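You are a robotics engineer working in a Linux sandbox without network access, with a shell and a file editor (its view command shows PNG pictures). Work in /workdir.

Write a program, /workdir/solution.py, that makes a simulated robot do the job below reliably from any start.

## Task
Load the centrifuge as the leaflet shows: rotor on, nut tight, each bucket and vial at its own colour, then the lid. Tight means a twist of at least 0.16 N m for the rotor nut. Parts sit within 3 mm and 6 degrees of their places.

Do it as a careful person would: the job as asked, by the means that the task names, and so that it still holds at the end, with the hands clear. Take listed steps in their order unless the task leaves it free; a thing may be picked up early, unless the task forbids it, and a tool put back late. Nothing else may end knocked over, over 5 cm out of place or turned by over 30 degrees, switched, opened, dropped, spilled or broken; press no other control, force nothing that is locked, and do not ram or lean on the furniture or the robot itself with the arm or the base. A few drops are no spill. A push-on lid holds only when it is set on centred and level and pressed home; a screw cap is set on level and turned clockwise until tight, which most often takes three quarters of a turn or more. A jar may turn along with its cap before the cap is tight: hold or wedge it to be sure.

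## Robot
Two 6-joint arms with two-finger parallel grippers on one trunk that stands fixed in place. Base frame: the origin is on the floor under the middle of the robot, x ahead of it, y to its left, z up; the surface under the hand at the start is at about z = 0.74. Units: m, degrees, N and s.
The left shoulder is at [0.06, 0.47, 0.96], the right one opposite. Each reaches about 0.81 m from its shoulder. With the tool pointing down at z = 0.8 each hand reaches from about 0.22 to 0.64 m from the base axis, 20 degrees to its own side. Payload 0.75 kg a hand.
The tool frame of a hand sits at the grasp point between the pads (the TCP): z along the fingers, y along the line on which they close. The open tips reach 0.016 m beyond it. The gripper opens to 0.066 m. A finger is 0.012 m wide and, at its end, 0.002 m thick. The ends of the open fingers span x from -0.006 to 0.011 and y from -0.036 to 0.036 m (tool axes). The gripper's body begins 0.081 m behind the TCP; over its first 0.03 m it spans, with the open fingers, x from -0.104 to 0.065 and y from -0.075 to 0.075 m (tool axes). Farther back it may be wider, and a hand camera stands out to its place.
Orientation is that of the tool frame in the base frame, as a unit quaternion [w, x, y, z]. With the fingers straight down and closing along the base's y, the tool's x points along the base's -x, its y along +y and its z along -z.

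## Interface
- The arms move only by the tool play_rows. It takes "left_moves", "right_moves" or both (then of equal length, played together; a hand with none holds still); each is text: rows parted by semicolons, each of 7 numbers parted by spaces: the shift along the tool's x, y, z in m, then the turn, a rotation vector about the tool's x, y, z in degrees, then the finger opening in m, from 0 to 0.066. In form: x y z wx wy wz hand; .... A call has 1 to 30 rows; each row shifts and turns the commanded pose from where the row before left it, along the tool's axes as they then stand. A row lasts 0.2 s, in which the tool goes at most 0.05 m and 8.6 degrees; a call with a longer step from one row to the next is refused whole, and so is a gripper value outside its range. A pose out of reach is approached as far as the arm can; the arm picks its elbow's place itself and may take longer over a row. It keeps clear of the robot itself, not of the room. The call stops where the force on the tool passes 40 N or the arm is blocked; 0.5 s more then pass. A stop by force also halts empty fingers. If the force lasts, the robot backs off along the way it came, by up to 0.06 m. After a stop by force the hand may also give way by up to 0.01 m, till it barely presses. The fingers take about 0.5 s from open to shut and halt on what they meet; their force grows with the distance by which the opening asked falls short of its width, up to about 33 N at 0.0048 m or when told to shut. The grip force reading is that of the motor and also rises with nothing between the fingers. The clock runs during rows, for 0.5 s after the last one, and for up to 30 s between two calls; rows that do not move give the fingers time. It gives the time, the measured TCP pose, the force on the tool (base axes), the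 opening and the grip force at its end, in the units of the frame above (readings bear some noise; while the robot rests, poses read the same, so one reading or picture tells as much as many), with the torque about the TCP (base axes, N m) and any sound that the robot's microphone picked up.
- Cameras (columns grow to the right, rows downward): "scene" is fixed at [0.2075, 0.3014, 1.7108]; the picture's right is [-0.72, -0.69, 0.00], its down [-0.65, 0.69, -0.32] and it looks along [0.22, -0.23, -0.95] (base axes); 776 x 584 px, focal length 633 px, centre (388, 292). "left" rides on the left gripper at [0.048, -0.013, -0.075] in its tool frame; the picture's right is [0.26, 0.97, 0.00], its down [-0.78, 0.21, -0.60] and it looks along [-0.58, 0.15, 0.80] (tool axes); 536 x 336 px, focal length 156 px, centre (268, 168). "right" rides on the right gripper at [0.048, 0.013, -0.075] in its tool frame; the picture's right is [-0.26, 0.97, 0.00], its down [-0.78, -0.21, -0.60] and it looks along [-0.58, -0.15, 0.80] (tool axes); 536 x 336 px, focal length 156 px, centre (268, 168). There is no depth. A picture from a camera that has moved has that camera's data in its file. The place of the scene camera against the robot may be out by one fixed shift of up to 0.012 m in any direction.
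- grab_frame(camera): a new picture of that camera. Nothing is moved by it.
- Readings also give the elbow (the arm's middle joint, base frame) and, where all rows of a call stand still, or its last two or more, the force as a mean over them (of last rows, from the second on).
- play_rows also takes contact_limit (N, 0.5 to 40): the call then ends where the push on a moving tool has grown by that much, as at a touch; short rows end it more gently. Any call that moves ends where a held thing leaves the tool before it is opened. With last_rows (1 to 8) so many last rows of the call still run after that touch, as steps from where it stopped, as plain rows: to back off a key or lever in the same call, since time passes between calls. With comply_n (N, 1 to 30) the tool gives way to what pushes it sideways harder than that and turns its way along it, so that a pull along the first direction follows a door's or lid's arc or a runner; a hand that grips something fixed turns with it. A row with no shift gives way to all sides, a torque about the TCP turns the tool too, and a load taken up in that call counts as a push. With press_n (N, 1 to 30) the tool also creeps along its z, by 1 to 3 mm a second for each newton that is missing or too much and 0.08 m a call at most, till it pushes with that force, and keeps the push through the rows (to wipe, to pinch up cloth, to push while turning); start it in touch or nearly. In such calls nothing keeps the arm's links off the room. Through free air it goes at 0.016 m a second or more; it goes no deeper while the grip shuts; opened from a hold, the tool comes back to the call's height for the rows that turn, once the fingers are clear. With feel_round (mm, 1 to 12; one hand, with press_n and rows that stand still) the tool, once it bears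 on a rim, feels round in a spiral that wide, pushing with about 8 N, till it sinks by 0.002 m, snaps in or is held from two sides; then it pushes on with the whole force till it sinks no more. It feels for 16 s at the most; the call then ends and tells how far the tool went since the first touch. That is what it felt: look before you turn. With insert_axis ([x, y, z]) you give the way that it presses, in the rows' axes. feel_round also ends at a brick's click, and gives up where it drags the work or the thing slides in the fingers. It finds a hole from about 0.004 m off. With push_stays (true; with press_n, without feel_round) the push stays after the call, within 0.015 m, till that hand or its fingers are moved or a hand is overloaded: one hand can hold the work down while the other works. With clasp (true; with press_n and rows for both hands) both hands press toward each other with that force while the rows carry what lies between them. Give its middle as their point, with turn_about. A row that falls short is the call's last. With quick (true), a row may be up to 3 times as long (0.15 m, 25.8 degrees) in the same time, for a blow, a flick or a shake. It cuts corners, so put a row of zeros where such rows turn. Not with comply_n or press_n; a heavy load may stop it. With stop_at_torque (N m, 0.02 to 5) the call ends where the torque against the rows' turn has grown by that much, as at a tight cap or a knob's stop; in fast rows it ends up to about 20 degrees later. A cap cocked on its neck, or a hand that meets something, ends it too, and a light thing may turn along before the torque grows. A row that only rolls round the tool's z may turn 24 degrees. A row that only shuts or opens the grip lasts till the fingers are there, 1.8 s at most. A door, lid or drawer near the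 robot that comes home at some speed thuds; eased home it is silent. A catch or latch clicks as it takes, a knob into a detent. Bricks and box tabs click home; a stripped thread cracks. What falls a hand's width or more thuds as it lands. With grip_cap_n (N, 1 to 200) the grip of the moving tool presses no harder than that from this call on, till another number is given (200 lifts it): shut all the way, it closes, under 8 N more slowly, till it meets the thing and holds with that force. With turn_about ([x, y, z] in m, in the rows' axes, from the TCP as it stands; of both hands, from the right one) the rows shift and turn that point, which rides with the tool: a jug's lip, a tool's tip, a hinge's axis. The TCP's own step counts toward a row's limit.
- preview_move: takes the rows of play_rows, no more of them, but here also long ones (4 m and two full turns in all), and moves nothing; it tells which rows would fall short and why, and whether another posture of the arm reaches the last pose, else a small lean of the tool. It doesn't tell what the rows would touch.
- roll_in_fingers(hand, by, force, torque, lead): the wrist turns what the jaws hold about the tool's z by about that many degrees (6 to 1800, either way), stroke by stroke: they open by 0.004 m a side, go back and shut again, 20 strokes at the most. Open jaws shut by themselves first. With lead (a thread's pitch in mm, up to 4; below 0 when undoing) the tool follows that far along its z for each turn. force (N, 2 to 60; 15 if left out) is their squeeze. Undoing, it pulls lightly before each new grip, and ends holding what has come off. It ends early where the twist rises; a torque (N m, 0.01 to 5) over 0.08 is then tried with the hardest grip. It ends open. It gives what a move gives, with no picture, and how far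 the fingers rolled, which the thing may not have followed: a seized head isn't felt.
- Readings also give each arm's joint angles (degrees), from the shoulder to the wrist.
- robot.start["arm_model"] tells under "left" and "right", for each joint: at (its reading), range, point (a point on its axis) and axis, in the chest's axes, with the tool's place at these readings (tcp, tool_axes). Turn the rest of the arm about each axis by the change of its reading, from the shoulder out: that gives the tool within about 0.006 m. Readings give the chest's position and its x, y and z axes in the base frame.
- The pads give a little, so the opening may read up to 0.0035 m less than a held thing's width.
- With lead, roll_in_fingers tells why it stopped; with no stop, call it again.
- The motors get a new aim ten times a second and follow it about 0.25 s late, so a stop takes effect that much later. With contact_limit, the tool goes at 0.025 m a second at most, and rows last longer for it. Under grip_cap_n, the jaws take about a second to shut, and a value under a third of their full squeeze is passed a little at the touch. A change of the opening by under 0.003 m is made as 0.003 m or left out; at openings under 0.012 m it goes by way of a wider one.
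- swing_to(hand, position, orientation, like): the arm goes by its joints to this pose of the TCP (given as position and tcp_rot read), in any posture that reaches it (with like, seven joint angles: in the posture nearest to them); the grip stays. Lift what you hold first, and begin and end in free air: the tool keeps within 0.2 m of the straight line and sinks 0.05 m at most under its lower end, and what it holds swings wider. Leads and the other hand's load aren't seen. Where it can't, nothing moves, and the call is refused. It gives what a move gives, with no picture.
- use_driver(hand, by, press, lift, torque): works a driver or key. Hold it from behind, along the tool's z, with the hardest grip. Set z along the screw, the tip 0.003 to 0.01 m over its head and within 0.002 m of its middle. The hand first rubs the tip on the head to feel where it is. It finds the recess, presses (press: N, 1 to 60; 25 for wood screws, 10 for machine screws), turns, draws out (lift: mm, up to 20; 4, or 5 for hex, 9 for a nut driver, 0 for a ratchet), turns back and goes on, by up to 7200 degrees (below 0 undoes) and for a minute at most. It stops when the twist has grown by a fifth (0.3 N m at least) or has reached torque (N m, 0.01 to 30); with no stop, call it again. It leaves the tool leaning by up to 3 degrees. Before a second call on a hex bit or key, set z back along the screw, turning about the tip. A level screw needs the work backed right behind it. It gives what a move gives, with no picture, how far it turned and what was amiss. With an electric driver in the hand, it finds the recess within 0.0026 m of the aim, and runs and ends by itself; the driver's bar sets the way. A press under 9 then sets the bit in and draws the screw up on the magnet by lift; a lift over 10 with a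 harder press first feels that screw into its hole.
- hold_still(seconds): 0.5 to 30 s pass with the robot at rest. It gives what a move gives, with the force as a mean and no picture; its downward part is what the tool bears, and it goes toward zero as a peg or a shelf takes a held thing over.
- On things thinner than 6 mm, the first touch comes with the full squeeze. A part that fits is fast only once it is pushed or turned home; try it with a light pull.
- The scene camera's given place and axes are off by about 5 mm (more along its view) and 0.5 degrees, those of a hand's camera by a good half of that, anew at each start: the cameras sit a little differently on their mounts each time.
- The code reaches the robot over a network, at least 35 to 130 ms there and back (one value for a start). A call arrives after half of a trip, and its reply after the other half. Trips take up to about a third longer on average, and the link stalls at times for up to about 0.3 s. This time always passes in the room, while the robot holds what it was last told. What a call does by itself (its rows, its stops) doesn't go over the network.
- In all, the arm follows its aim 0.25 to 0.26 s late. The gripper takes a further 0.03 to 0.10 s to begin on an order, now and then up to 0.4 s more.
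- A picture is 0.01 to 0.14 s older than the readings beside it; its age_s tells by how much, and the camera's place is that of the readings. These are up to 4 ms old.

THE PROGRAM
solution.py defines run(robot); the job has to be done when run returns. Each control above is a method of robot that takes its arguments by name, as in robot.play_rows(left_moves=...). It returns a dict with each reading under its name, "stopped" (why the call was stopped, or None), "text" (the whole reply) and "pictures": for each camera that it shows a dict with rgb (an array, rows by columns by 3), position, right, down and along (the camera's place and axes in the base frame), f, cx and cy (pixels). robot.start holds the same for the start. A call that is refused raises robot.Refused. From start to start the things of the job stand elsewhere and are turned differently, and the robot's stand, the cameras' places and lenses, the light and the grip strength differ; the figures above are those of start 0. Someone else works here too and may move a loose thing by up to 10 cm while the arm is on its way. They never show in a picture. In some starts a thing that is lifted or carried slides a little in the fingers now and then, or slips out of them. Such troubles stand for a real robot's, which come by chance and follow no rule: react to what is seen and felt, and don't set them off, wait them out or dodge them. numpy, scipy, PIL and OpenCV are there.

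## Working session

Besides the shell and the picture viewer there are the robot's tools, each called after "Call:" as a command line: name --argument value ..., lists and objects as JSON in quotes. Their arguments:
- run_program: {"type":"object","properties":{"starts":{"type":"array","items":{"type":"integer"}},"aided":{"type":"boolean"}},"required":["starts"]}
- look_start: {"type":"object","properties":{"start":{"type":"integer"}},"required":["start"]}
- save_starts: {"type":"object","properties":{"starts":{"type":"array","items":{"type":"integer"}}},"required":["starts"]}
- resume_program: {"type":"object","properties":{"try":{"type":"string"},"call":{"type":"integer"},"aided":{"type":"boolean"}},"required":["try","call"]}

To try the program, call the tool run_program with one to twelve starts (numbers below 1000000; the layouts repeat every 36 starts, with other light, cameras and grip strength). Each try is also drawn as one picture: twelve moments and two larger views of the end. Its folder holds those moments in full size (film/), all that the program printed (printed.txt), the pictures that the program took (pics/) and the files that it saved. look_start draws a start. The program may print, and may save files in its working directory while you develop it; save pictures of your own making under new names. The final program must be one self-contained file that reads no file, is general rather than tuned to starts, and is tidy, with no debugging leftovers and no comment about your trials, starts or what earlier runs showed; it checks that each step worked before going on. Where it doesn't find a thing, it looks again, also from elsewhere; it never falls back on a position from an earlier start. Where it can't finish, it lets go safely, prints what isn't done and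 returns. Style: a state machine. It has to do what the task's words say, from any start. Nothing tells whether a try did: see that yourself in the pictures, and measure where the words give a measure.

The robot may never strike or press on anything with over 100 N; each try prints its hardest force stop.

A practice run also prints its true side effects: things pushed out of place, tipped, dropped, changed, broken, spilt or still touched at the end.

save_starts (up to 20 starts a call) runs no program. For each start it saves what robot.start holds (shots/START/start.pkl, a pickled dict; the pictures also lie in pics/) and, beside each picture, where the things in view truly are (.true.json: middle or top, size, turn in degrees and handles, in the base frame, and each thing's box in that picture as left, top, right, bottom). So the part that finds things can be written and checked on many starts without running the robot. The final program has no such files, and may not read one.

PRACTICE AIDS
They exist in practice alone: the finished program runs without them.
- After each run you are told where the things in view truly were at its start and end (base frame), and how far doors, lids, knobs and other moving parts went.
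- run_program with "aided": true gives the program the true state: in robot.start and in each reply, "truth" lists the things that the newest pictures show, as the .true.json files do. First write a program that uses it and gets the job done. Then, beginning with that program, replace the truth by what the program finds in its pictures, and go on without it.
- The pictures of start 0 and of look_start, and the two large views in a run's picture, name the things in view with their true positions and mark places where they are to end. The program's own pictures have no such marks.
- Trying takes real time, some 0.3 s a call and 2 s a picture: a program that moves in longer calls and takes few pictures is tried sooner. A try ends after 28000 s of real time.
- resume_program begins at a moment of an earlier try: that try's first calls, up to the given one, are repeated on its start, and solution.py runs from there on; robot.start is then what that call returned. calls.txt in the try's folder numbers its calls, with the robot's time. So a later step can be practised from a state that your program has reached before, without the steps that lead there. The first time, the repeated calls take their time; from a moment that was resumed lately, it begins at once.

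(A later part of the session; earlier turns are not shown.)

```bash
cd /workdir && ls && wc -l src/* && cat build.py && cat exp/harness.py && ls runs | tail -8
```

```text
ba1.pkl
ba2.pkl
build.py
exp
pics
runs
shots
solution.py
src
src_ctx4
start0
tools
view
  164 src/10_geometry.py
  234 src/20_vision.py
   67 src/30_kit.py
  156 src/40_parts.py
  187 src/45_search.py
  281 src/50_arm.py
  138 src/60_plan.py
  177 src/70_cell.py
  312 src/80_job.py
 1716 total
"""build.py [lib] [--ck runs/X/ck_N.pkl] [extra.py ...] : joins src/*.py into solution.py (with experiments appended) and lib.py"""
import glob,sys,base64,zlib
src=''.join(open(f).read() for f in sorted(glob.glob('/workdir/src/*.py')))
open('/workdir/tools/lib.py','w').write(src)
a=sys.argv[1:]
if a[:1]==['lib']: sys.exit()
ck=None
if '--ck' in a:
    i=a.index('--ck'); ck=base64.b64encode(zlib.compress(open(a[i+1],'rb').read())).decode(); del a[i:i+2]
if a: src+='\n\nCK=%r\n'%ck
for f in a: src+='\n\n'+open(f).read()
open('/workdir/solution.py','w').write(src)
import pickle,io,base64,zlib,builtins,traceback,time
np.set_printoptions(precision=1, suppress=True, linewidth=200)
MOST_SETBACKS=5; MAXREAL=1500
class Rec:
    def __init__(s, robot):
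        s._r, s.start, s.Refused = robot, robot.start, robot.Refused
        s.f = open('log.pkl', 'wb'); pickle.dump(('start', {}, robot.start), s.f); s.n = 0; s.real=0; s.t0=time.time(); s.last = robot.start
    def __getattr__(s, name):
        def call(**k):
            t0=time.time()
            if t0-s.t0>MAXREAL: raise KeyboardInterrupt
            try: r = getattr(s._r, name)(**k)
            except s.Refused as e: tr('REFUSED',name,str(e)[:300]); raise
            s.n += 1; s.real+=time.time()-t0
            if 'time' in r: s.last = r
            if name!='grab_frame':
                r2={a:b for a,b in r.items() if a!='pictures'}
                odd=[(a,b) for a,b in r.items() if not a.startswith(('left_','right_','chest')) and a not in('text','pictures','truth','time') and b and 'joints allow' not in a]
                if odd: tr('   !!',str(odd)[:300])
            else: r2=r
            pickle.dump((name, k, r2, s.n), s.f); s.f.flush(); return r
        return call
VIEWS=open('views.pkl','wb'); TRACE=open('trace.txt','w'); REC=None
def tr(*a): builtins.print('%3d'%(REC.n if REC else 0),*a,file=TRACE,flush=True)
def desc(bs): return [(type(b).__name__,getattr(b,'colour',None),b.T,getattr(b,'opening',None)) for b in bs]
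def dbg(v,bodies,tag=''):
    pickle.dump(dict(n=REC.n,tag=tag,T=v.T,bodies=desc(bodies),blockers=desc(v.blockers)),VIEWS); VIEWS.flush()
def ck(obj):
    class P(pickle.Pickler):
        def persistent_id(s,o):
            if o is REC: return 'robot'
            if isinstance(o,type) and o.__module__==Kit.__module__: return 'cls:'+o.__name__
            if o is Transfer: return 'cls:Transfer'
    with open('ck_%d.pkl'%REC.n,'wb') as f: P(f).dump((REC.n,obj))
def unck():
    class U(pickle.Unpickler):
        def persistent_load(s,i): return REC if i=='robot' else globals()[i[4:]]
    REC.n,obj=U(io.BytesIO(zlib.decompress(base64.b64decode(CK)))).load(); return obj
def mm(x): return str(np.round(np.array(x)*1000,1))
def pp(p): return '%s%s t%.0f d%.0f'%(p,(p.middle*1000).round(),tilt(p.T)/DEG,p.detail)
def around(cls,name):
    def deco(f):
        orig=getattr(cls,name); setattr(cls,name,lambda s,*a,**k:f(orig,s,*a,**k))
    return deco
FITS=[]
_align=align
def align(*a,**k): f=_align(*a,**k); FITS.append(f); return f
@around(Cell,'look')
def _(o,c,a,part=None,cov=None):
    t0=a.tool; p0=part.T if part else None; del FITS[:]
    try: v,seen=o(c,a,part,cov)
    except Setback: tr('  look FAILED',['%d/%d'%(f.hits[0],f.samples[0]) for f in FITS]); raise
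    f=FITS[-1]; e=gap(t0,a.tool)
    s='  look%s %d/%d d'%('2'*(len(FITS)>1),f.hits[0],f.samples[0])+mm(e[:3])+'%.1f'%(norm(e[3:])/DEG)
    if part: s+=' %s %d/%d '%(part.kind,f.hits[1],f.samples[1])+mm(f.step[6:9])+'%.1f'%(norm(f.step[9:])/DEG)+' z%.1f'%(part.T[2,3]*1000)
    tr(s); dbg(v,[c.kit]+[p for p in (part,) if p]); return v,seen
@around(Cell,'look_in_hand')
def _(o,c,a,v):
    h0,k0=c.in_hand,c.as_taken; del FITS[:]; o(c,a,v); e=gap(c.as_taken,c.in_hand)
    s='    held '+' '.join('%d/%d'%(f.hits[1],f.samples[1]) for f in FITS)+mm(e[:3])+str(e[3:]/DEG)
    if k0 is not c.as_taken: e=gap(k0,c.as_taken); s+=' SLID'+mm(e[:3])+str(e[3:]/DEG)
    if JOB.state in('insert','set_down'): s+=' off'+mm(gap(JOB.target(),c.held.T)[:3])+'t%.1f'%(tilt(c.held.T)/DEG)
    tr(s); T=c.held.T; c.held.T=v.T@inverse(a.mount)@c.in_hand; dbg(v,[c.kit,c.held]+([JOB.slot.carrier.part] if JOB.slot.carrier and JOB.state=='insert' else [])); c.held.T=T
@around(Cell,'take_stock')
def _(o,c,v,*a):
    old=list(c.parts); o(c,v,*a)
    tr('  stock -',[pp(p) for p in old if p not in c.parts and not any(str(q)==str(p) and norm(q.middle-p.middle)<.004 and abs(tilt(p.T)-tilt(q.T))<.15 for q in c.parts)],
       '+',[pp(p) for p in c.parts if p not in old and not any(str(q)==str(p) and norm(q.middle-p.middle)<.004 and abs(tilt(p.T)-tilt(q.T))<.15 for q in old)])
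    dbg(v,[c.kit]+c.parts)
@around(Arm,'move')
def _(o,a,*P,**k):
    o(a,*P,**k); e=gap(P[-1],a.tool); tr('  move err' if k.get('free',True) else '  STAB err',mm(e[:3]),'%.1f'%(norm(e[3:])/DEG),'F',a.force,'tq%.2f'%a.torque[2],'op%.1f'%(a.opening*1000))
def state(name):
    @around(Job,name)
    def _(o,j):
        j.state=name
        if name in('choose','insert'): ck(j)
        tr('==',name,'t%.0f'%REC.last['time'],pp(j.part) if name in('approach','check') else '')
        if name=='approach':
            g=j.transfer; tr('  plan',g.arm.side,'lean %.0f cost %.1f op%.0f'%(np.arcsin(-g.hold[2,0])/DEG,g.cost,g.opening*1000),mm(g.target[:3,3]),g.height,g.final)
        try: return o(j)
        except (Setback,REC.Refused) as e: tr('SETBACK',e); raise
for n in 'survey choose approach grasp set_down insert release check tighten recover put_aside finish'.split(): state(n)
def resume(j):
    return getattr(j,j.state)
def run(robot):
    global REC,JOB
    REC=Rec(robot); JOB=unck() if CK else Job(REC)
    if CK:
        first=resume(JOB); survey=JOB.survey
        def once(): del JOB.survey; return first()
        JOB.survey=once
    try: JOB.run()
    except KeyboardInterrupt: tr('CUT'); builtins.print('cut')
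    except Exception: tr(traceback.format_exc()); builtins.print(traceback.format_exc()[-600:])
    tr('END real %.0f of %.0f'%(REC.real,time.time()-REC.t0),JOB.setbacks)
018_start143
019_start0
019_start7
020_start0
020_start7
021_start0
021_start7
022_start7
```

```bash
cd /workdir && cat src/10_geometry.py src/20_vision.py src/30_kit.py
```

```text
"""Load the centrifuge as its leaflet shows: rotor, nut, buckets, vials, lid.

Everything is reckoned in the frame of the kit board (x away from the robot, y to
the left, z up from its top face), in metres and radians. Each picture is placed in
that frame by fitting the kit's known edges, which also calibrates the soft arms.
"""
import itertools
from collections import namedtuple

import cv2
import numpy as np
from scipy.spatial import ConvexHull

DEG = np.pi / 180
EX, EY, EZ = np.eye(3)


# ---------------------------------------------------------------- geometry

def norm(v):
    return np.linalg.norm(v, axis=-1)


def unit(v):
    return v / np.maximum(norm(v), 1e-12)[..., None]


def wrap(angle, period=2 * np.pi):
    return (angle + period / 2) % period - period / 2


def rot(vector):
    return cv2.Rodrigues(np.asarray(vector, float))[0]


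def rotvec(R):
    """Rotation vector of a matrix, exact for tiny angles too."""
    v = np.array([R[2, 1] - R[1, 2], R[0, 2] - R[2, 0], R[1, 0] - R[0, 1]]) / 2
    angle = np.arctan2(norm(v), (np.trace(R) - 1) / 2)
    return unit(v) * angle if angle < 3 else cv2.Rodrigues(np.array(R))[0].ravel()


def ry(a):
    c, s = np.cos(a), np.sin(a)
    return np.array([[c, 0, s], [0, 1, 0], [-s, 0, c]])


def rz(a):
    c, s = np.cos(a), np.sin(a)
    return np.array([[c, -s, 0], [s, c, 0], [0, 0, 1]])


def between(a, b):
    """The smallest rotation that takes direction a to direction b."""
    axis = np.cross(a, b)
    return rot(unit(axis) * np.arctan2(norm(axis), a @ b))


def pose(p=(0, 0, 0), R=np.eye(3)):
    T = np.eye(4)
    T[:3, :3], T[:3, 3] = R, p
    return T


def inverse(T):
    return pose(-T[:3, :3].T @ T[:3, 3], T[:3, :3].T)


def outer(T, X):
    """Points of frame T, given in the frame that holds T."""
    return np.asarray(X) @ T[:3, :3].T + T[:3, 3]


def inner(T, X):
    """Points of the frame that holds T, given in frame T."""
    return (X - T[:3, 3]) @ T[:3, :3]


def nudged(T, step):
    """T shifted by step[:3] and turned about its own origin by step[3:]."""
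    return pose(T[:3, 3] + step[:3], rot(step[3:]) @ T[:3, :3])


def shifted(T, shift):
    return pose(T[:3, 3] + shift, T[:3, :3])


def turned(T, point, R):
    """T turned by R about a point."""
    return pose(point + R @ (T[:3, 3] - point), R @ T[:3, :3])


def gap(A, B):
    """The step that nudges A to B."""
    return np.r_[B[:3, 3] - A[:3, 3], rotvec(B[:3, :3] @ A[:3, :3].T)]


def tilt(T):
    return np.arccos(np.clip(T[2, 2], -1, 1))


def heading(T):
    return np.arctan2(T[1, 0], T[0, 0])


def variances(*spreads):
    return np.diag(np.hstack(spreads) ** 2.0)


def slab_span(start, step, low, high):
    """Where the lines start + t * step enter and leave the range from low to high."""
    step = np.where(abs(step) < 1e-12, 1e-12, step)
    a, b = (low - start) / step, (high - start) / step
    return np.minimum(a, b), np.maximum(a, b)


def corner_distance(excess):
    return norm(np.maximum(excess, 0)) + np.minimum(excess.max(-1), 0)


class Box:
    def __init__(self, xs, ys, zs):
        self.low, self.high = np.transpose([xs, ys, zs])

    def distance(self, X):
        return corner_distance(np.maximum(self.low - X, X - self.high))

    def hides(self, eye, X, reach):
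        enter, leave = slab_span(eye, X - eye, self.low, self.high)
        return np.maximum(enter.max(1), 0) < np.minimum(leave.min(1), reach)


class Tube:
    """A cylinder along z, with or without a bore."""

    def __init__(self, radius, bottom, top, bore=0.0, at=(0.0, 0.0)):
        self.radius, self.bottom, self.top, self.bore, self.at = radius, bottom, top, bore, np.array(at)

    def distance(self, X):
        r, z = norm(X[..., :2] - self.at), X[..., 2]
        radial = np.maximum(r - self.radius, self.bore - r) if self.bore else r - self.radius
        return corner_distance(np.stack([radial, np.maximum(self.bottom - z, z - self.top)], -1))

    def hides(self, eye, X, reach):
        start, step = eye[:2] - self.at, X[:, :2] - eye[:2]
        a, b = (step ** 2).sum(1) + 1e-14, step @ start
        root = np.sqrt(np.maximum(b * b - a * (start @ start - (self.radius - 2e-4) ** 2), 0))
        enter, leave = slab_span(eye[2], X[:, 2] - eye[2], self.bottom + 2e-4, self.top - 2e-4)
        enter = np.maximum(np.maximum(enter, (-b - root) / a), 0)
        leave = np.minimum(np.minimum(leave, (-b + root) / a), reach)
        widest = np.maximum(norm(start + enter[:, None] * step), norm(start + leave[:, None] * step))
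        return (enter < leave) & (widest > self.bore + 2e-4)


class Hull:
    """The convex hull of some points, grown by a margin."""

    def __init__(self, points, margin):
        planes = np.unique(ConvexHull(points).equations.round(6), axis=0)
        self.normals, self.levels = planes[:, :3], margin - planes[:, 3]

    def hides(self, eye, X, reach):
        enter, leave = slab_span(self.normals @ eye, (X - eye) @ self.normals.T, -9.0, self.levels)
        return np.maximum(enter.max(1), 0) < np.minimum(leave.min(1), reach)


# ---------------------------------------------------------------- pictures and edges

LIGHT, DARK, GREEN, RED, BLUE, GOLD, GLASS = range(7)
CHANNELS = np.float32([[1 / 3, 1 / 3, 1 / 3], [-1 / 3, -1 / 3, -1 / 3], [-1.3, 1, -.2],
                       [1, -.7, -.3], [-.8, -.2, 1], [.7, .3, -1], [0, -2, 2]])

# One row for each sample of an edge: its place, the step to the next sample along the
# edge, a direction to the side where its channel is higher, and that channel.
PLACE, ALONG, INSIDE, CHANNEL = slice(0, 3), slice(3, 6), slice(6, 9), 9


def edge_rows(X, along, inside, channel):
    return np.hstack([*np.broadcast_arrays(X, along, inside), np.full((len(X), 1), channel)])


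def line(a, b, inside, channel, spacing=0.003):
    a, b = np.array(a, float), np.array(b, float)
    n = max(int(norm(b - a) / spacing), 2)
    return edge_rows(a + (np.arange(n)[:, None] + .5) / n * (b - a), (b - a) / n, inside, channel)


def circle(radius, z, channel, at=(0, 0), within=True):
    """A level circle whose channel is higher within it, or else round it."""
    n = int(np.clip(radius * 2 * np.pi / 0.0015, 16, 150))
    a = (np.arange(n) + .5) * 2 * np.pi / n
    out = np.c_[np.cos(a), np.sin(a), 0 * a]
    return edge_rows(radius * out + [*at, z], np.cross(EZ, out) * radius * 2 * np.pi / n,
                     -out if within else out, channel)


def rectangle(xs, ys, z, channel, spacing=0.003):
    corners = np.array([(xs[i], ys[j], z) for i, j in ((0, 0), (1, 0), (1, 1), (0, 1))])
    return np.vstack([line(a, b, np.cross(EZ, unit(b - a)), channel, spacing)
                      for a, b in zip(corners, np.roll(corners, -1, 0))])


def outline(tube, eye, channel):
    """The silhouette of a cylinder as seen from eye."""
    rows = []
    for z, face_seen in ((tube.bottom, eye[2] < tube.bottom), (tube.top, eye[2] > tube.top)):
        ring = circle(tube.radius, z, channel)
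        side_seen = ((eye - ring[:, PLACE]) * ring[:, INSIDE]).sum(1) < 0
        rows.append(ring[side_seen != face_seen])
    if norm(eye[:2]) > tube.radius:
        for side in (-1, 1):
            a = np.arctan2(eye[1], eye[0]) + side * np.arccos(tube.radius / norm(eye[:2]))
            x, y = tube.radius * np.cos(a), tube.radius * np.sin(a)
            rows.append(line((x, y, tube.bottom), (x, y, tube.top), EZ, channel, 0.0015))
    rows = np.vstack(rows)
    rows[:, INSIDE] = unit([0, 0, (tube.bottom + tube.top) / 2] - rows[:, PLACE])
    return rows


def placed(T, rows):
    R = T[:3, :3].T
    return np.c_[outer(T, rows[:, PLACE]), rows[:, ALONG] @ R, rows[:, INSIDE] @ R, rows[:, CHANNEL]]


def hidden(solids, eye, X, reach=1.0):
    out = np.zeros(len(X), bool)
    for solid in solids:
        out |= solid.hides(eye, X, reach)
    return out


class Body:
    """Something with a pose, solids that block the view, and edges to look for."""
    solids = ()

    def __init__(self, T):
        self.T = T

    def hides(self, eye, X):
        return hidden(self.solids, inner(self.T, eye), inner(self.T, X))

    def distance(self, X):
        X = inner(self.T, X)
        return np.min([solid.distance(X) for solid in self.solids], 0)


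class View:
    """A picture, with the pose T of its camera and the bodies that may block its view."""

    def __init__(self, picture):
        rgb = np.float32(picture["rgb"])
        u, _, v = np.linalg.svd(np.c_[picture["right"], picture["down"], picture["along"]])
        self.given = pose(picture["position"], u @ v)
        self.T, self.blockers = self.given, []
        self.f, self.centre = picture["f"], np.array([picture["cx"], picture["cy"]]) - .5
        self.size = np.array(rgb.shape[1::-1])
        self.rgb = cv2.GaussianBlur(rgb, (0, 0), .6) * np.float32(np.clip(160 / np.percentile(rgb, 90), .7, 1.8))

    @property
    def eye(self):
        return self.T[:3, 3]

    def project(self, X):
        Y = inner(self.T, X)
        return self.f * Y[..., :2] / np.maximum(Y[..., 2:], 1e-3) + self.centre

    def on_level(self, pixels, z):
        """Where the rays through pixels meet the level z."""
        flat = (pixels - self.centre) / self.f
        rays = np.concatenate([flat, np.ones_like(flat[..., :1])], -1) @ self.T[:3, :3].T
        return self.eye + rays * (z - self.eye[2]) / np.minimum(rays[..., 2:], -1e-3)

    def sees(self, X, but=None):
        u = self.project(X)
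        ok = (inner(self.T, X)[:, 2] > 0.02) & (u > 3).all(1) & (u < self.size - 4).all(1)
        for body in self.blockers:
            if body is not but and ok.any():
                ok[ok] = ~body.hides(self.eye, X[ok])
        return ok

    def edges_of(self, body):
        """The body's edge samples that this view should show, some pixels apart."""
        rows = placed(body.T, body.edges(inner(body.T, self.eye)))
        rows = rows[self.sees(rows[:, PLACE] + .003 * unit(self.eye - rows[:, PLACE]), body)]
        length = norm(self.project(rows[:, PLACE] + rows[:, ALONG]) - self.project(rows[:, PLACE]))
        return rows[np.diff(np.cumsum(np.minimum(length / body.sample_pixels, 1)) // 1, prepend=0) > 0]

    def normals(self, rows):
        """Pixels of edge samples, their normals there, and the pixels gained per metre of shift."""
        X = rows[:, PLACE]
        u = self.project(X)
        tangent = unit(self.project(X + .01 * rows[:, ALONG]) - u)
        n = tangent[:, ::-1] * [1, -1]
        n *= np.where(((self.project(X + 1e-4 * rows[:, INSIDE]) - u) * n).sum(1) < 0, -1, 1)[:, None]
        gain = np.c_[n * self.f, -(n * (u - self.centre)).sum(1)] / inner(self.T, X)[:, 2:]
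        return u, n, gain @ self.T[:3, :3].T

    def rises(self, rows, u, n, reach):
        """Offsets along the normals, and how steeply each sample's channel rises there."""
        offsets = np.arange(-np.ceil(reach) - 1, np.ceil(reach) + 1.1, .5)
        colours = 0
        for aside in (-1, 0, 1):
            at = (u + aside * n[:, ::-1] * [1, -1])[:, None] + offsets[:, None] * n[:, None]
            colours = colours + cv2.remap(self.rgb, np.float32(at), None, cv2.INTER_CUBIC, None, cv2.BORDER_REPLICATE) / 3
        slopes, channel = colours[:, 2:] - colours[:, :-2], rows[:, CHANNEL].astype(int)
        rises = np.einsum("ijk,ik->ij", slopes, CHANNELS[channel])
        # Colour is blurred more than brightness, so brightness sharpens a colour's edge.
        return offsets[1:-1], rises + (channel > DARK)[:, None] * np.clip(rises / 5, 0, 1) * abs(slopes.mean(2))


Fit = namedtuple("Fit", "step cov hits samples")


def lever(gain, arm):
    return np.c_[gain, np.cross(arm, gain)]


def best_guess(J, offsets, rises, cov, faint):
    """The step, about as large as cov allows, that brings most samples onto rising edges."""
    peaks = np.float32(np.clip(rises / (3 * faint[:, None]), 0, 1) * (rises >= np.maximum(
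        np.roll(rises, 1, 1), np.roll(rises, -1, 1))))
    root = np.linalg.cholesky(cov)
    A = J @ root
    random = np.random.default_rng(0)
    scatter, index = np.eye(len(cov)), np.arange(len(J))
    seeds = np.zeros((1, len(cov)))
    for turn in range(7):
        blur = max(np.sqrt(np.median((A @ scatter * A).sum(1))) / (5 if turn == 0 else 3), .7)
        reach = np.arange(-int(6 * blur), int(6 * blur) + 1)
        near = np.max([np.roll(peaks, k, 1) * np.exp(-k * k / (8 * blur ** 2)) for k in reach[::max(int(blur), 1)]], 0)
        near[:, [0, -1]] = 0
        count = 2500 if turn == 0 else 600
        tries = np.vstack([seeds, seeds[random.integers(len(seeds), size=count)]
                           + random.normal(size=(count, len(cov))) @ np.linalg.cholesky(scatter).T])
        bins = np.clip(np.rint((tries @ A.T - offsets[0]) * 2).astype(int), 0, len(offsets) - 1)
        score = near[index, bins].sum(1) - (tries ** 2).sum(1) * (.2 + len(J) / 400)
        seeds = tries[np.argsort(-score)[:12]]
        scatter = np.linalg.inv(np.eye(len(cov)) + A.T @ A / len(J) / blur ** 2 * 1.5) * .6
    return root @ seeds[0]


def align(view, fixed=(), camera_cov=None, loose=None, loose_cov=None):
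    """Move the camera and one loose body, as their covariances allow, till the edges match.

    The result's step and cov hold six numbers for the camera, then six for the body;
    hits and samples count the edge samples of the fixed bodies, then of the loose one.
    """
    prior = np.zeros((12, 12))
    if camera_cov is not None:
        prior[:6, :6] = camera_cov
    if loose:
        prior[6:, 6:] = loose_cov
    # The unknowns are counted in standard deviations along the directions that are free.
    sizes, directions = np.linalg.eigh(prior)
    modes = directions[:, sizes > 1e-12] * np.sqrt(sizes[sizes > 1e-12])
    bodies = [*fixed, *([loose] if loose else [])]
    first = [view.T, loose.T if loose else None]
    weight = cov = np.eye(modes.shape[1])
    step = np.zeros(len(cov))
    hits = samples = (0, 0)
    for stage in ("search", "search", 3.0, 2.0, 1.5, 1.5):
        groups = [view.edges_of(body) for body in bodies]
        rows = np.vstack(groups)
        if len(rows) < 5:
            break
        sizes = [len(group) for group in groups]
        mine = np.repeat([body is loose for body in bodies], sizes)
        faint = np.repeat([body.faint for body in bodies], sizes)
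        u, n, gain = view.normals(rows)
        J = np.c_[-lever(gain, rows[:, PLACE] - view.eye), np.zeros((len(rows), 6))]
        if loose:
            J[mine, 6:] = lever(gain, rows[:, PLACE] - loose.T[:3, 3])[mine]
        J = J @ modes
        if stage == "search":
            spread = np.sqrt(np.percentile((J @ cov * J).sum(1), 75))
            if spread > 1.0:
                some = slice(None, None, len(rows) // 350 + 1)
                offsets, rises = view.rises(rows[some], u[some], n[some], min(3 * spread + 2, 60))
                step = step + best_guess(J[some], offsets, rises, cov, faint[some])
            cov = np.linalg.inv(weight + J.T @ J / len(J) / max(spread / 2, 1) ** 2)
        else:
            offsets, rises = view.rises(rows, u, n, stage)
            k = np.argmax((rises * np.exp(-.5 * (offsets / stage) ** 2))[:, 1:-1], 1) + 1
            before, peak, after = (rises[np.arange(len(k)), k + d] for d in (-1, 0, 1))
            error = offsets[k] + np.clip(.25 * (before - after) / np.minimum(before - 2 * peak + after, -1e-6), -.5, .5)
            trust = np.clip(peak / faint - .7, 0, 1) * (peak > .9 * np.maximum(before, after))
            change = 0 * step
            for _ in range(6):
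                w = trust / (1 + ((error - J @ change) / (stage / 3)) ** 2) ** 2 / .8 ** 2
                cov = np.linalg.inv(weight + J.T @ (J * w[:, None]))
                change = cov @ (J.T @ (w * error) - step)
            step = step + change
            good = (trust > .3) & (abs(error - J @ change) < .8)
            hits, samples = ((good & ~mine).sum(), (good & mine).sum()), ((~mine).sum(), mine.sum())
        view.T = nudged(first[0], modes[:6] @ step)
        if loose:
            loose.T = nudged(first[1], modes[6:] @ step)
    return Fit(modes @ step, modes @ cov @ modes.T, hits, samples)


# ---------------------------------------------------------------- the kit

BOARD_ABOVE_FLOOR = 0.75
TABLE = -0.01
BOARD = Box((-.16, .16), (-.3, .3), (TABLE, 0))
SPINDLE = (.035, 0.0)
SEAT, STUD_TOP, LEDGE, RIM = .093, .128, .107, .1116
HOUSING = Box((-.09, .135), (-.1, .1), (0, .055))
BUCKET_RACK = Box((-.1085, -.0122), (-.2431, -.1429), (0, .0187))
VIAL_RACK = Box((-.1264, -.048), (.1338, .2142), (0, .0267))
RACK_HOLES = {"bucket": (BUCKET_RACK, .0115, list(itertools.product((-.03, -.09), (-.16, -.225)))),
              "vial": (VIAL_RACK, .0087, list(itertools.product((-.0625, -.1125), (.148, .2))))}


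class Kit(Body):
    """The board with the centrifuge and the two racks."""
    faint, sample_pixels = 5.0, 4.0
    solids = (BOARD, BUCKET_RACK, VIAL_RACK, HOUSING,
              Tube(.0915, .05, LEDGE, .0797, SPINDLE), Tube(.0942, LEDGE, RIM, .0875, SPINDLE),
              Tube(.0133, .05, SEAT, at=SPINDLE), Tube(.006, SEAT, STUD_TOP, at=SPINDLE))

    def __init__(self):
        super().__init__(pose())
        rows = [circle(.0942, RIM, DARK, SPINDLE), circle(.0875, LEDGE + .001, LIGHT, SPINDLE),
                circle(.0797, .0574, DARK, SPINDLE), circle(.0133, SEAT, LIGHT, SPINDLE)]
        for rack, radius, holes in RACK_HOLES.values():
            rows.append(rectangle(*np.c_[rack.low, rack.high][:2], rack.high[2], LIGHT))
            rows += [circle(radius, rack.high[2], DARK, at) for at in holes]
        self.rows = np.vstack(rows)
        self.border = rectangle(*np.c_[BOARD.low, BOARD.high][:2], 0, GREEN, .005)

    def edges(self, eye):
        border = self.border.copy()
        border[((eye - border[:, PLACE]) * border[:, INSIDE]).sum(1) < 0, 2] = TABLE
        rows = np.vstack([self.rows, border])
        return rows[~hidden(self.solids, eye, rows[:, PLACE] + .003 * unit(eye - rows[:, PLACE]))]


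def find_kit(view, kit):
    """The pose of the robot's base in the kit's frame, from the scene camera, or None."""
    cell, cells = .005, 320
    r, g, b = np.moveaxis(view.rgb, 2, 0)
    green = np.float32((g > 1.14 * r + 2) & (g > .98 * b) & (b > .72 * g) & (g > 30))
    steps = (np.arange(cells) - (cells - 1) / 2) * cell
    grid = np.stack([*np.meshgrid(steps, steps), np.zeros((cells, cells))], -1)
    width, length = np.rint((BOARD.high - BOARD.low)[:2] / cell).astype(int)
    view.T, best = view.given, (0, None)
    for angle in np.arange(-30, 31, 1.5) * DEG:
        frame = pose((.5, 0, BOARD_ABOVE_FLOOR), rz(angle))
        flat = cv2.remap(green, np.float32(view.project(outer(frame, grid))), None, cv2.INTER_LINEAR)
        within, around = (cv2.boxFilter(flat, -1, (width + k, length + k), normalize=False) for k in (0, 6))
        score = 2 * within - around
        at = np.unravel_index(np.argmax(score), score.shape)
        if score[at] > best[0]:
            best = score[at], frame @ pose(grid[at] - [cell / 2, cell / 2, 0])
    if best[0] < .15 * width * length:
        return None
    view.T = inverse(best[1]) @ view.given
    spread = lever(np.eye(3), view.eye) * [.01, .01, .012, .012, .012, .02]
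    cov = np.vstack([spread, np.c_[np.zeros((3, 3)), np.diag([.012, .012, .02])]])
    fit = align(view, [kit], cov @ cov.T)
    if fit.hits[0] < .35 * fit.samples[0]:
        return None
    board = view.given @ inverse(view.T)
    return inverse(pose((*board[:2, 3], BOARD_ABOVE_FLOOR), rz(heading(board))))
```

```bash
cd /workdir && cat src/40_parts.py src/45_search.py
```

```text
# ---------------------------------------------------------------- the loose parts

COLOURS = {"red": RED, "blue": BLUE}
PAINTS = (RED, BLUE, GOLD, DARK)


def rings(tube, count=20):
    a = np.arange(count) * 2 * np.pi / count
    return np.array([(*(tube.at + tube.radius * np.array([c, s])), z)
                     for z in (tube.bottom, tube.top) for c, s in zip(np.cos(a), np.sin(a))])


class Part(Body):
    """A part that is round about its z axis, with its origin in the middle of its foot.

    It is gripped on the last of its solids, at grip_height. It can rest on a level top
    at each of its tilts, and across the board's edge at about edge_tilt. Its patches of
    colour are (paint, strength, points round the patch). In its place its foot is at the
    level seat; it begins to go in at entry above that, and may be let go at the heights let_go.
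    """
    faint, sample_pixels = 5.0, 2.0
    kind, grip_height, tilts, edge_tilt, keyed = "", 0.0, (0,), 0.0, False
    count, seat, entry, let_go, proud = 1, 0.0, 0.0, (0.0,), .003

    def __init__(self, T=None, colour=None):
        super().__init__(T)
        self.colour, self.placed, self.detail = colour, False, 0.0
        self.height, self.width = self.solids[-1].top, 2 * self.solids[-1].radius
        self.radius = max(tube.radius for tube in self.solids)
        self.points = np.vstack([rings(tube) for tube in self.solids])

    def __str__(self):
        return f"{self.colour} {self.kind}" if self.colour else self.kind

    @property
    def middle(self):
        return outer(self.T, EZ * self.height / 2)

    @property
    def lying(self):
        return tilt(self.T) > 33 * DEG

    @property
    def by_edge(self):
        return -.003 < max(abs(self.T[:2, 3]) - BOARD.high[:2]) < self.radius + .004

    @property
    def flat(self):
        """Whether it surely stands upright."""
        return not self.lying and not (self.by_edge and self.edge_tilt)

    def freedom(self, shift, turn):
        """The covariance of its pose where it rests, if it may be out by a shift and a turn."""
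        turns = [EZ * turn * (self.keyed or self.lying)]
        if self.lying:
            turns.append(self.T[:3, 1] * min(turn, 4 * DEG))
        elif not self.flat:
            turns += [EX * self.edge_tilt, EY * self.edge_tilt]
        spread = np.array([np.r_[np.cross(axis, self.T[:3, 3] - self.middle), axis] for axis in turns])
        return spread.T @ spread + variances(shift, shift, .002 * (not self.flat), 0, 0, 0)

    def silhouette(self, eye, tubes, channel):
        groups = []
        for tube in tubes:
            rows = outline(tube, eye, channel)
            others = [Tube(t.radius, t.bottom, t.top) for t in tubes if t is not tube]
            groups.append(rows[~hidden(others, eye, rows[:, PLACE], np.inf)])
        return np.vstack(groups)

    def top_edges(self, eye, tube, bore=0.0):
        """Where the lit top of a tube meets its darker side, and its dark bore."""
        rim = circle(tube.radius, tube.top, LIGHT)
        rim = rim[(unit((eye - rim[:, PLACE]) * [1, 1, 0]) * rim[:, INSIDE]).sum(1) < -.3]
        rows = np.vstack([rim[:len(rim) * (not self.lying)], circle(bore, tube.top, DARK)[:99 * (bore > 0)]])
        return rows[:len(rows) * int(eye[2] > tube.top + .2 * norm(eye[:2]))]


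class Rotor(Part):
    """Its blue holes lie along x and its red ones along y."""
    kind, grip_height, keyed = "rotor", .0195, True
    seat, entry, let_go = SEAT, .019, (0.0,)
    play = variances(.0003, .0003, .0001, 0, 0, 1.5 * DEG)
    solids = (Tube(.059, 0, .008), Tube(.016, .008, .024))
    holes = (("blue", (.04, 0)), ("blue", (-.04, 0)), ("red", (0, .04)), ("red", (0, -.04)))

    def patches(self):
        return [(COLOURS[colour], strength, rings(Tube(radius, .008, .0085, at=at)))
                for colour, at in self.holes for radius, strength in ((.0176, .7), (.0118, 0))]

    def edges(self, eye):
        rows = [circle(.059, .008, LIGHT)]
        for colour, at in self.holes:
            rows += [circle(.0176, .0085, COLOURS[colour], at), circle(.0125, .0085, COLOURS[colour], at, False)]
        rows = np.vstack(rows)
        return rows[~hidden(self.solids, eye, rows[:, PLACE])]


class Nut(Part):
    kind, grip_height, tilts, edge_tilt = "rotor nut", .0115, (0, 49 * DEG, 90 * DEG), 8 * DEG
    seat, entry, let_go, proud = SEAT + .024, .011, (.002,), .009
    solids = (Tube(.0085, 0, .005), Tube(.0126, .005, .016))

    def patches(self):
        return [(GOLD, 1, rings(tube)) for tube in self.solids]

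    def edges(self, eye):
        return np.vstack([self.silhouette(eye, self.solids, GOLD), self.top_edges(eye, self.solids[1], .0028)])


class Bucket(Part):
    kind, grip_height, tilts = "bucket", .043, (0, 83 * DEG)
    count, seat, entry, let_go = 2, .066, .035, (.005, .013, .02)
    play = variances(.0012, .0012, 0, 0, 0, 0)
    solids = (Tube(.0107, .002, .0355), Tube(.0145, .0355, .0465))

    def patches(self):
        return [(COLOURS[self.colour], 1, rings(tube)) for tube in self.solids]

    def edges(self, eye):
        rows = self.silhouette(eye, self.solids, COLOURS[self.colour])
        if self.T[2, 3] > HOUSING.high[2] + .005 and self.T[2, 3] < self.seat + .012:
            # In the rotor it stands on a ring of its own colour, which swallows its lower outline.
            rows = rows[rows[:, 2] > self.height - 1e-4]
        return np.vstack([rows, self.top_edges(eye, self.solids[1], .0086)])


class Vial(Part):
    kind, grip_height, tilts = "vial", .055, (0, 88 * DEG)
    count, seat, entry, let_go = 2, .069, .043, (.003, .012, .02)
    solids = (Tube(.0078, 0, .0485), Tube(.0088, .0485, .0605))
    liquid = Tube(.007, .0035, .0265)

    def patches(self):
        return [(COLOURS[self.colour], strength, rings(tube)) for tube, strength in ((self.liquid, .35), (self.solids[1], 1))]

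    def edges(self, eye):
        tubes = (self.liquid, self.solids[1])
        return np.vstack([self.silhouette(eye, tubes, COLOURS[self.colour]), *(self.top_edges(eye, tube) for tube in tubes)])


class Lid(Part):
    """It is clear but for its knob."""
    kind, grip_height, edge_tilt = "lid", .049, 3 * DEG
    seat, entry, let_go = .1045, .007, (-.003,)
    solids = (Tube(.086, 0, .036), Tube(.0128, .036, .0567))

    def hides(self, eye, X):
        return self.solids[1].hides(inner(self.T, eye), inner(self.T, X), 1.0)

    def patches(self):
        return [(DARK, 1, rings(self.solids[1]))]

    def edges(self, eye):
        return np.vstack([outline(self.solids[1], eye, DARK), outline(self.solids[0], eye, GLASS)])


# ---------------------------------------------------------------- finding parts

SEARCHED = Box((-.27, .26), (-.42, .42), (-1, 1))
FEEDER_TOP = .066
SORTS = {RED: [(Bucket, "red"), (Vial, "red")], BLUE: [(Bucket, "blue"), (Vial, "blue")],
         GOLD: [(Nut, None)], DARK: [(Lid, None)]}


def paint_maps(view):
    """How surely each pixel shows each of the PAINTS, from 0 to 1."""
    r, g, b = np.moveaxis(np.log(view.rgb + 8), 2, 0)
    size = int(view.f * .045 / max(view.eye[2] - .04, .08)) | 1
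    shade = cv2.morphologyEx(g, cv2.MORPH_CLOSE, np.ones((size, size))) - g
    red = (np.minimum(r - g, r - b) - np.maximum(g - b - .15, 0) - .07) / .5
    blue = (np.minimum(b - g, b - r) - .08) / .3
    gold = (g - b - 3 * np.maximum(abs(r - g - .14) - .2, 0) - .25) / .6
    dark = (shade - 2 * np.maximum(abs(b - r - .12) - .2, 0) - 3 * np.maximum(g - r - .2, 0) - .1) / .25
    return np.clip(np.dstack([red, blue, gold, dark]), 0, 1)


def painted(view, T, patches, corner, shape):
    """The paint maps that patches at pose T would give, in a window of the picture."""
    layers = np.zeros((len(PAINTS), *shape), np.uint8)
    for paint, strength, points in patches:
        hull = cv2.convexHull(np.int32(np.clip(view.project(outer(T, points)) - corner, -2000, 2000) * 16))
        cv2.fillConvexPoly(layers[PAINTS.index(paint)], hull, 255 * strength, cv2.LINE_8, 4)
    return cv2.GaussianBlur(np.float32(np.moveaxis(layers, 0, 2)) / 255, (0, 0), .8)


def rests(part, level, angle):
    """The poses, turned all ways, in which a part rests on a level at one of its tilts."""
    count = 16 if angle else 12 if part.keyed else 1
    for k in range(count):
        R = rz(k * (2 if angle else 1) * np.pi / count) @ ry(angle)
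        yield pose(EZ * (level - (part.points @ R[2]).min()), R)


def in_rack(part):
    holes = RACK_HOLES[part.kind][2] if part.kind in RACK_HOLES else ()
    return not part.lying and part.T[2, 3] > TABLE / 2 and any(norm(part.T[:2, 3] - at) < .008 for at in holes)


def plausible(part, kit):
    """Whether the part could truly rest where it is put."""
    if in_rack(part):
        return True
    X = outer(part.T, np.vstack([part.points * k for k in (1, (1, 1, .35), (.6, .6, .35), (.3, .3, .35))]))
    if SEARCHED.distance(part.middle) > 0 or min(solid.distance(X).min() for solid in kit.solids[1:]) < -.006:
        return False
    beyond_board = max(abs(part.middle[:2]) - BOARD.high[:2])
    return beyond_board < .004 + .2 * part.radius if X[:, 2].min() > TABLE / 2 else beyond_board > -.5 * part.radius * (not part.flat)


def find_feeder(view):
    """The box that the label feeder fills, from the orange band of its label, or None."""
    steps = np.moveaxis(np.mgrid[-.05:.3:.002, -.55:-.31:.002], 0, 2)
    pixels = np.float32(view.project(np.dstack([steps, np.full(steps.shape[:2], FEEDER_TOP)])))
    r, g, b = np.moveaxis(np.log(cv2.remap(view.rgb, pixels, None, cv2.INTER_LINEAR) + 8), 2, 0)
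    band = cv2.boxFilter(np.float32((r - g > .25) & (g - b > .3)), -1, (36, 6))
    if band.max() < .3:
        return None
    x, y = steps[band > .85 * band.max()].mean(0)
    return Box((x - .085, x + .07), (y - .07, y + .073), (-.1, FEEDER_TOP))


class Search:
    """Explains the coloured blobs of a view as parts, one after the other."""

    def __init__(self, view, kit, known):
        self.view, self.kit, self.maps = view, kit, paint_maps(view)
        view.blockers = [body for body in view.blockers if not isinstance(body, (Part, Kit))] + [kit]
        for part in known:
            self.take(part)

    def take(self, part):
        """Count what a part shows as explained, and what lies behind it as hidden."""
        cover = painted(self.view, part.T, part.patches(), 0, self.maps.shape[:2])
        self.maps[cv2.dilate(cover, np.ones((3, 3))) > .03] = 0
        self.view.blockers.append(part)

    def window(self, corner, shape, level):
        """A window of the paint maps, and which of its pixels see down to a level."""
        maps = cv2.warpAffine(self.maps, np.float32(np.c_[np.eye(2), -corner]), shape[::-1], flags=cv2.INTER_NEAREST)
        pixels = corner + np.moveaxis(np.mgrid[:shape[0]:2, :shape[1]:2][::-1], 0, 2) + .5
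        seen = self.view.sees(self.view.on_level(pixels, level).reshape(-1, 3)).reshape(pixels.shape[:2])
        seen = np.maximum(seen.repeat(2, 0).repeat(2, 1), maps[..., :-1].max(2) > .5)
        return maps * seen[..., None], np.float32(seen)

    def guesses(self, pixel, sort, colour):
        """For each way to rest, the pose in which a part best explains the paint near a pixel."""
        view, model = self.view, sort(None, colour)
        patches = model.patches()
        centre = np.mean([points.mean(0) for _, _, points in patches], 0)
        scale = view.f / max(inner(view.T, view.on_level(pixel, .03))[2], .05) * (1 + norm(pixel - view.centre) / view.f / 3)
        half = int(min(max(norm(points - centre).max() for _, _, points in patches) * scale + 3, 100))
        corner = np.int32(pixel) - 2 * half
        maps, seen = self.window(corner, (4 * half,) * 2, centre[2])
        for level, angle in itertools.product((0, TABLE), model.tilts):
            best = (0, None)
            for T in rests(model, level, angle):
                middle = outer(T, centre)
                cover = painted(view, shifted(T, view.on_level(pixel, middle[2]) - middle), patches, corner + half, (2 * half,) * 2)
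                overlap = np.maximum(cv2.matchTemplate(maps, cover, cv2.TM_CCORR), 0)
                expected = cv2.matchTemplate(seen, (cover ** 2).sum(2), cv2.TM_CCORR) + .05 * (cover ** 2).sum() + 1
                gains = np.where(overlap > .25 * expected, overlap ** 2 / expected, 0)
                _, gain, _, at = cv2.minMaxLoc(gains)
                if gain > best[0]:
                    part = sort(shifted(T, view.on_level(pixel + at - half, middle[2]) - middle), colour)
                    best = (gain, part) if plausible(part, self.kit) else best
            if best[1]:
                yield best

    def verified(self, gain, part):
        """Fit a guess by its edges, and tell how well it stands up."""
        view = self.view
        pixel_size = norm(part.middle - view.eye) / view.f
        fit = align(view, loose=part, loose_cov=part.freedom(1.5 * pixel_size, 7 * DEG))
        hits, samples = fit.hits[1], fit.samples[1]
        shown = view.sees(outer(part.T, part.points[-20:]), part).mean()
        part.detail = shown * hits / max(samples, 1) / pixel_size
        if hits < max(.5 * samples, 10) or gain < 15 or shown < .3 or not plausible(part, self.kit):
            return 0
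        return hits - .6 * (samples - hits) + 2 * np.sqrt(gain)

    def blobs(self, paint, level=.5, areas=(0, np.inf)):
        """The middles of a paint's blobs, the largest first; areas limits their true size."""
        view = self.view
        _, _, stats, centres = cv2.connectedComponentsWithStats(np.uint8(self.maps[..., PAINTS.index(paint)] > level))
        X, pixels = view.on_level(centres, .03), stats[:, cv2.CC_STAT_AREA]
        area = pixels * inner(view.T, X)[:, 2] ** 3 / norm(X - view.eye) / view.f ** 2
        good = (pixels >= 14) & (SEARCHED.distance(X) < .03) & (area > areas[0]) & (area < areas[1])
        return [centres[k] for k in 1 + np.argsort(-pixels[1:]) if good[k]]

    def explain(self, pixel, sorts):
        """The best part for the paint at a pixel, with its score."""
        guesses = [guess for sort in sorts for guess in self.guesses(pixel, *sort)]
        guesses = [guess for guess in guesses if guess[0] > .6 * max(gain for gain, _ in guesses)]
        return max(((self.verified(*guess), guess[1]) for guess in guesses), key=lambda pair: pair[0], default=(0, None))

    def find_single(self, sort, pixels, enough):
        best = (0, None)
        for pixel in pixels:
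            best = max(best, self.explain(pixel, [(sort, None)]), key=lambda pair: pair[0])
            if best[0] > enough:
                break
        if best[1]:
            self.take(best[1])
        return [best[1]] if best[1] else []

    def find_all(self, paint):
        found, tried = [], []
        while True:
            pixel = next((p for p in self.blobs(paint) if all(norm(p - q) > 1 for q in tried)), None)
            if pixel is None:
                return found
            tried.append(pixel)
            score, part = self.explain(pixel, SORTS[paint])
            if score > 0:
                found.append(part)
                self.take(part)

    def find(self):
        by_side = lambda pixels, side: sorted(pixels, key=lambda p: norm(self.view.on_level(p, .03)[:2] - (.1, .22 * side)))
        found = self.find_single(Rotor, by_side(self.blobs(RED, .25), -1), 100)
        found += self.find_all(RED) + self.find_all(BLUE) + self.find_single(Nut, self.blobs(GOLD), 30)
        return found + self.find_single(Lid, by_side(self.blobs(DARK, .4, (.00025, .0016)), 1), 80)


def recognise(view, part):
    """What share of a known part's edges a view shows, or None if it has no good sight of it.

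    A good match that shows more detail than any before refines the part's pose.
    """
    distance = norm(part.middle - view.eye)
    shown = view.sees(outer(part.T, part.points[-20:]), part).mean()
    if view.f / distance < 550 or shown < .6:
        return None
    before = part.T
    fit = align(view, loose=part, loose_cov=part.freedom(.003, 5 * DEG))
    match = fit.hits[1] / max(fit.samples[1], 1)
    if match >= .7 and shown * match * view.f / distance > .8 * part.detail:
        part.detail = shown * match * view.f / distance
    else:
        part.T = before
    return match
```

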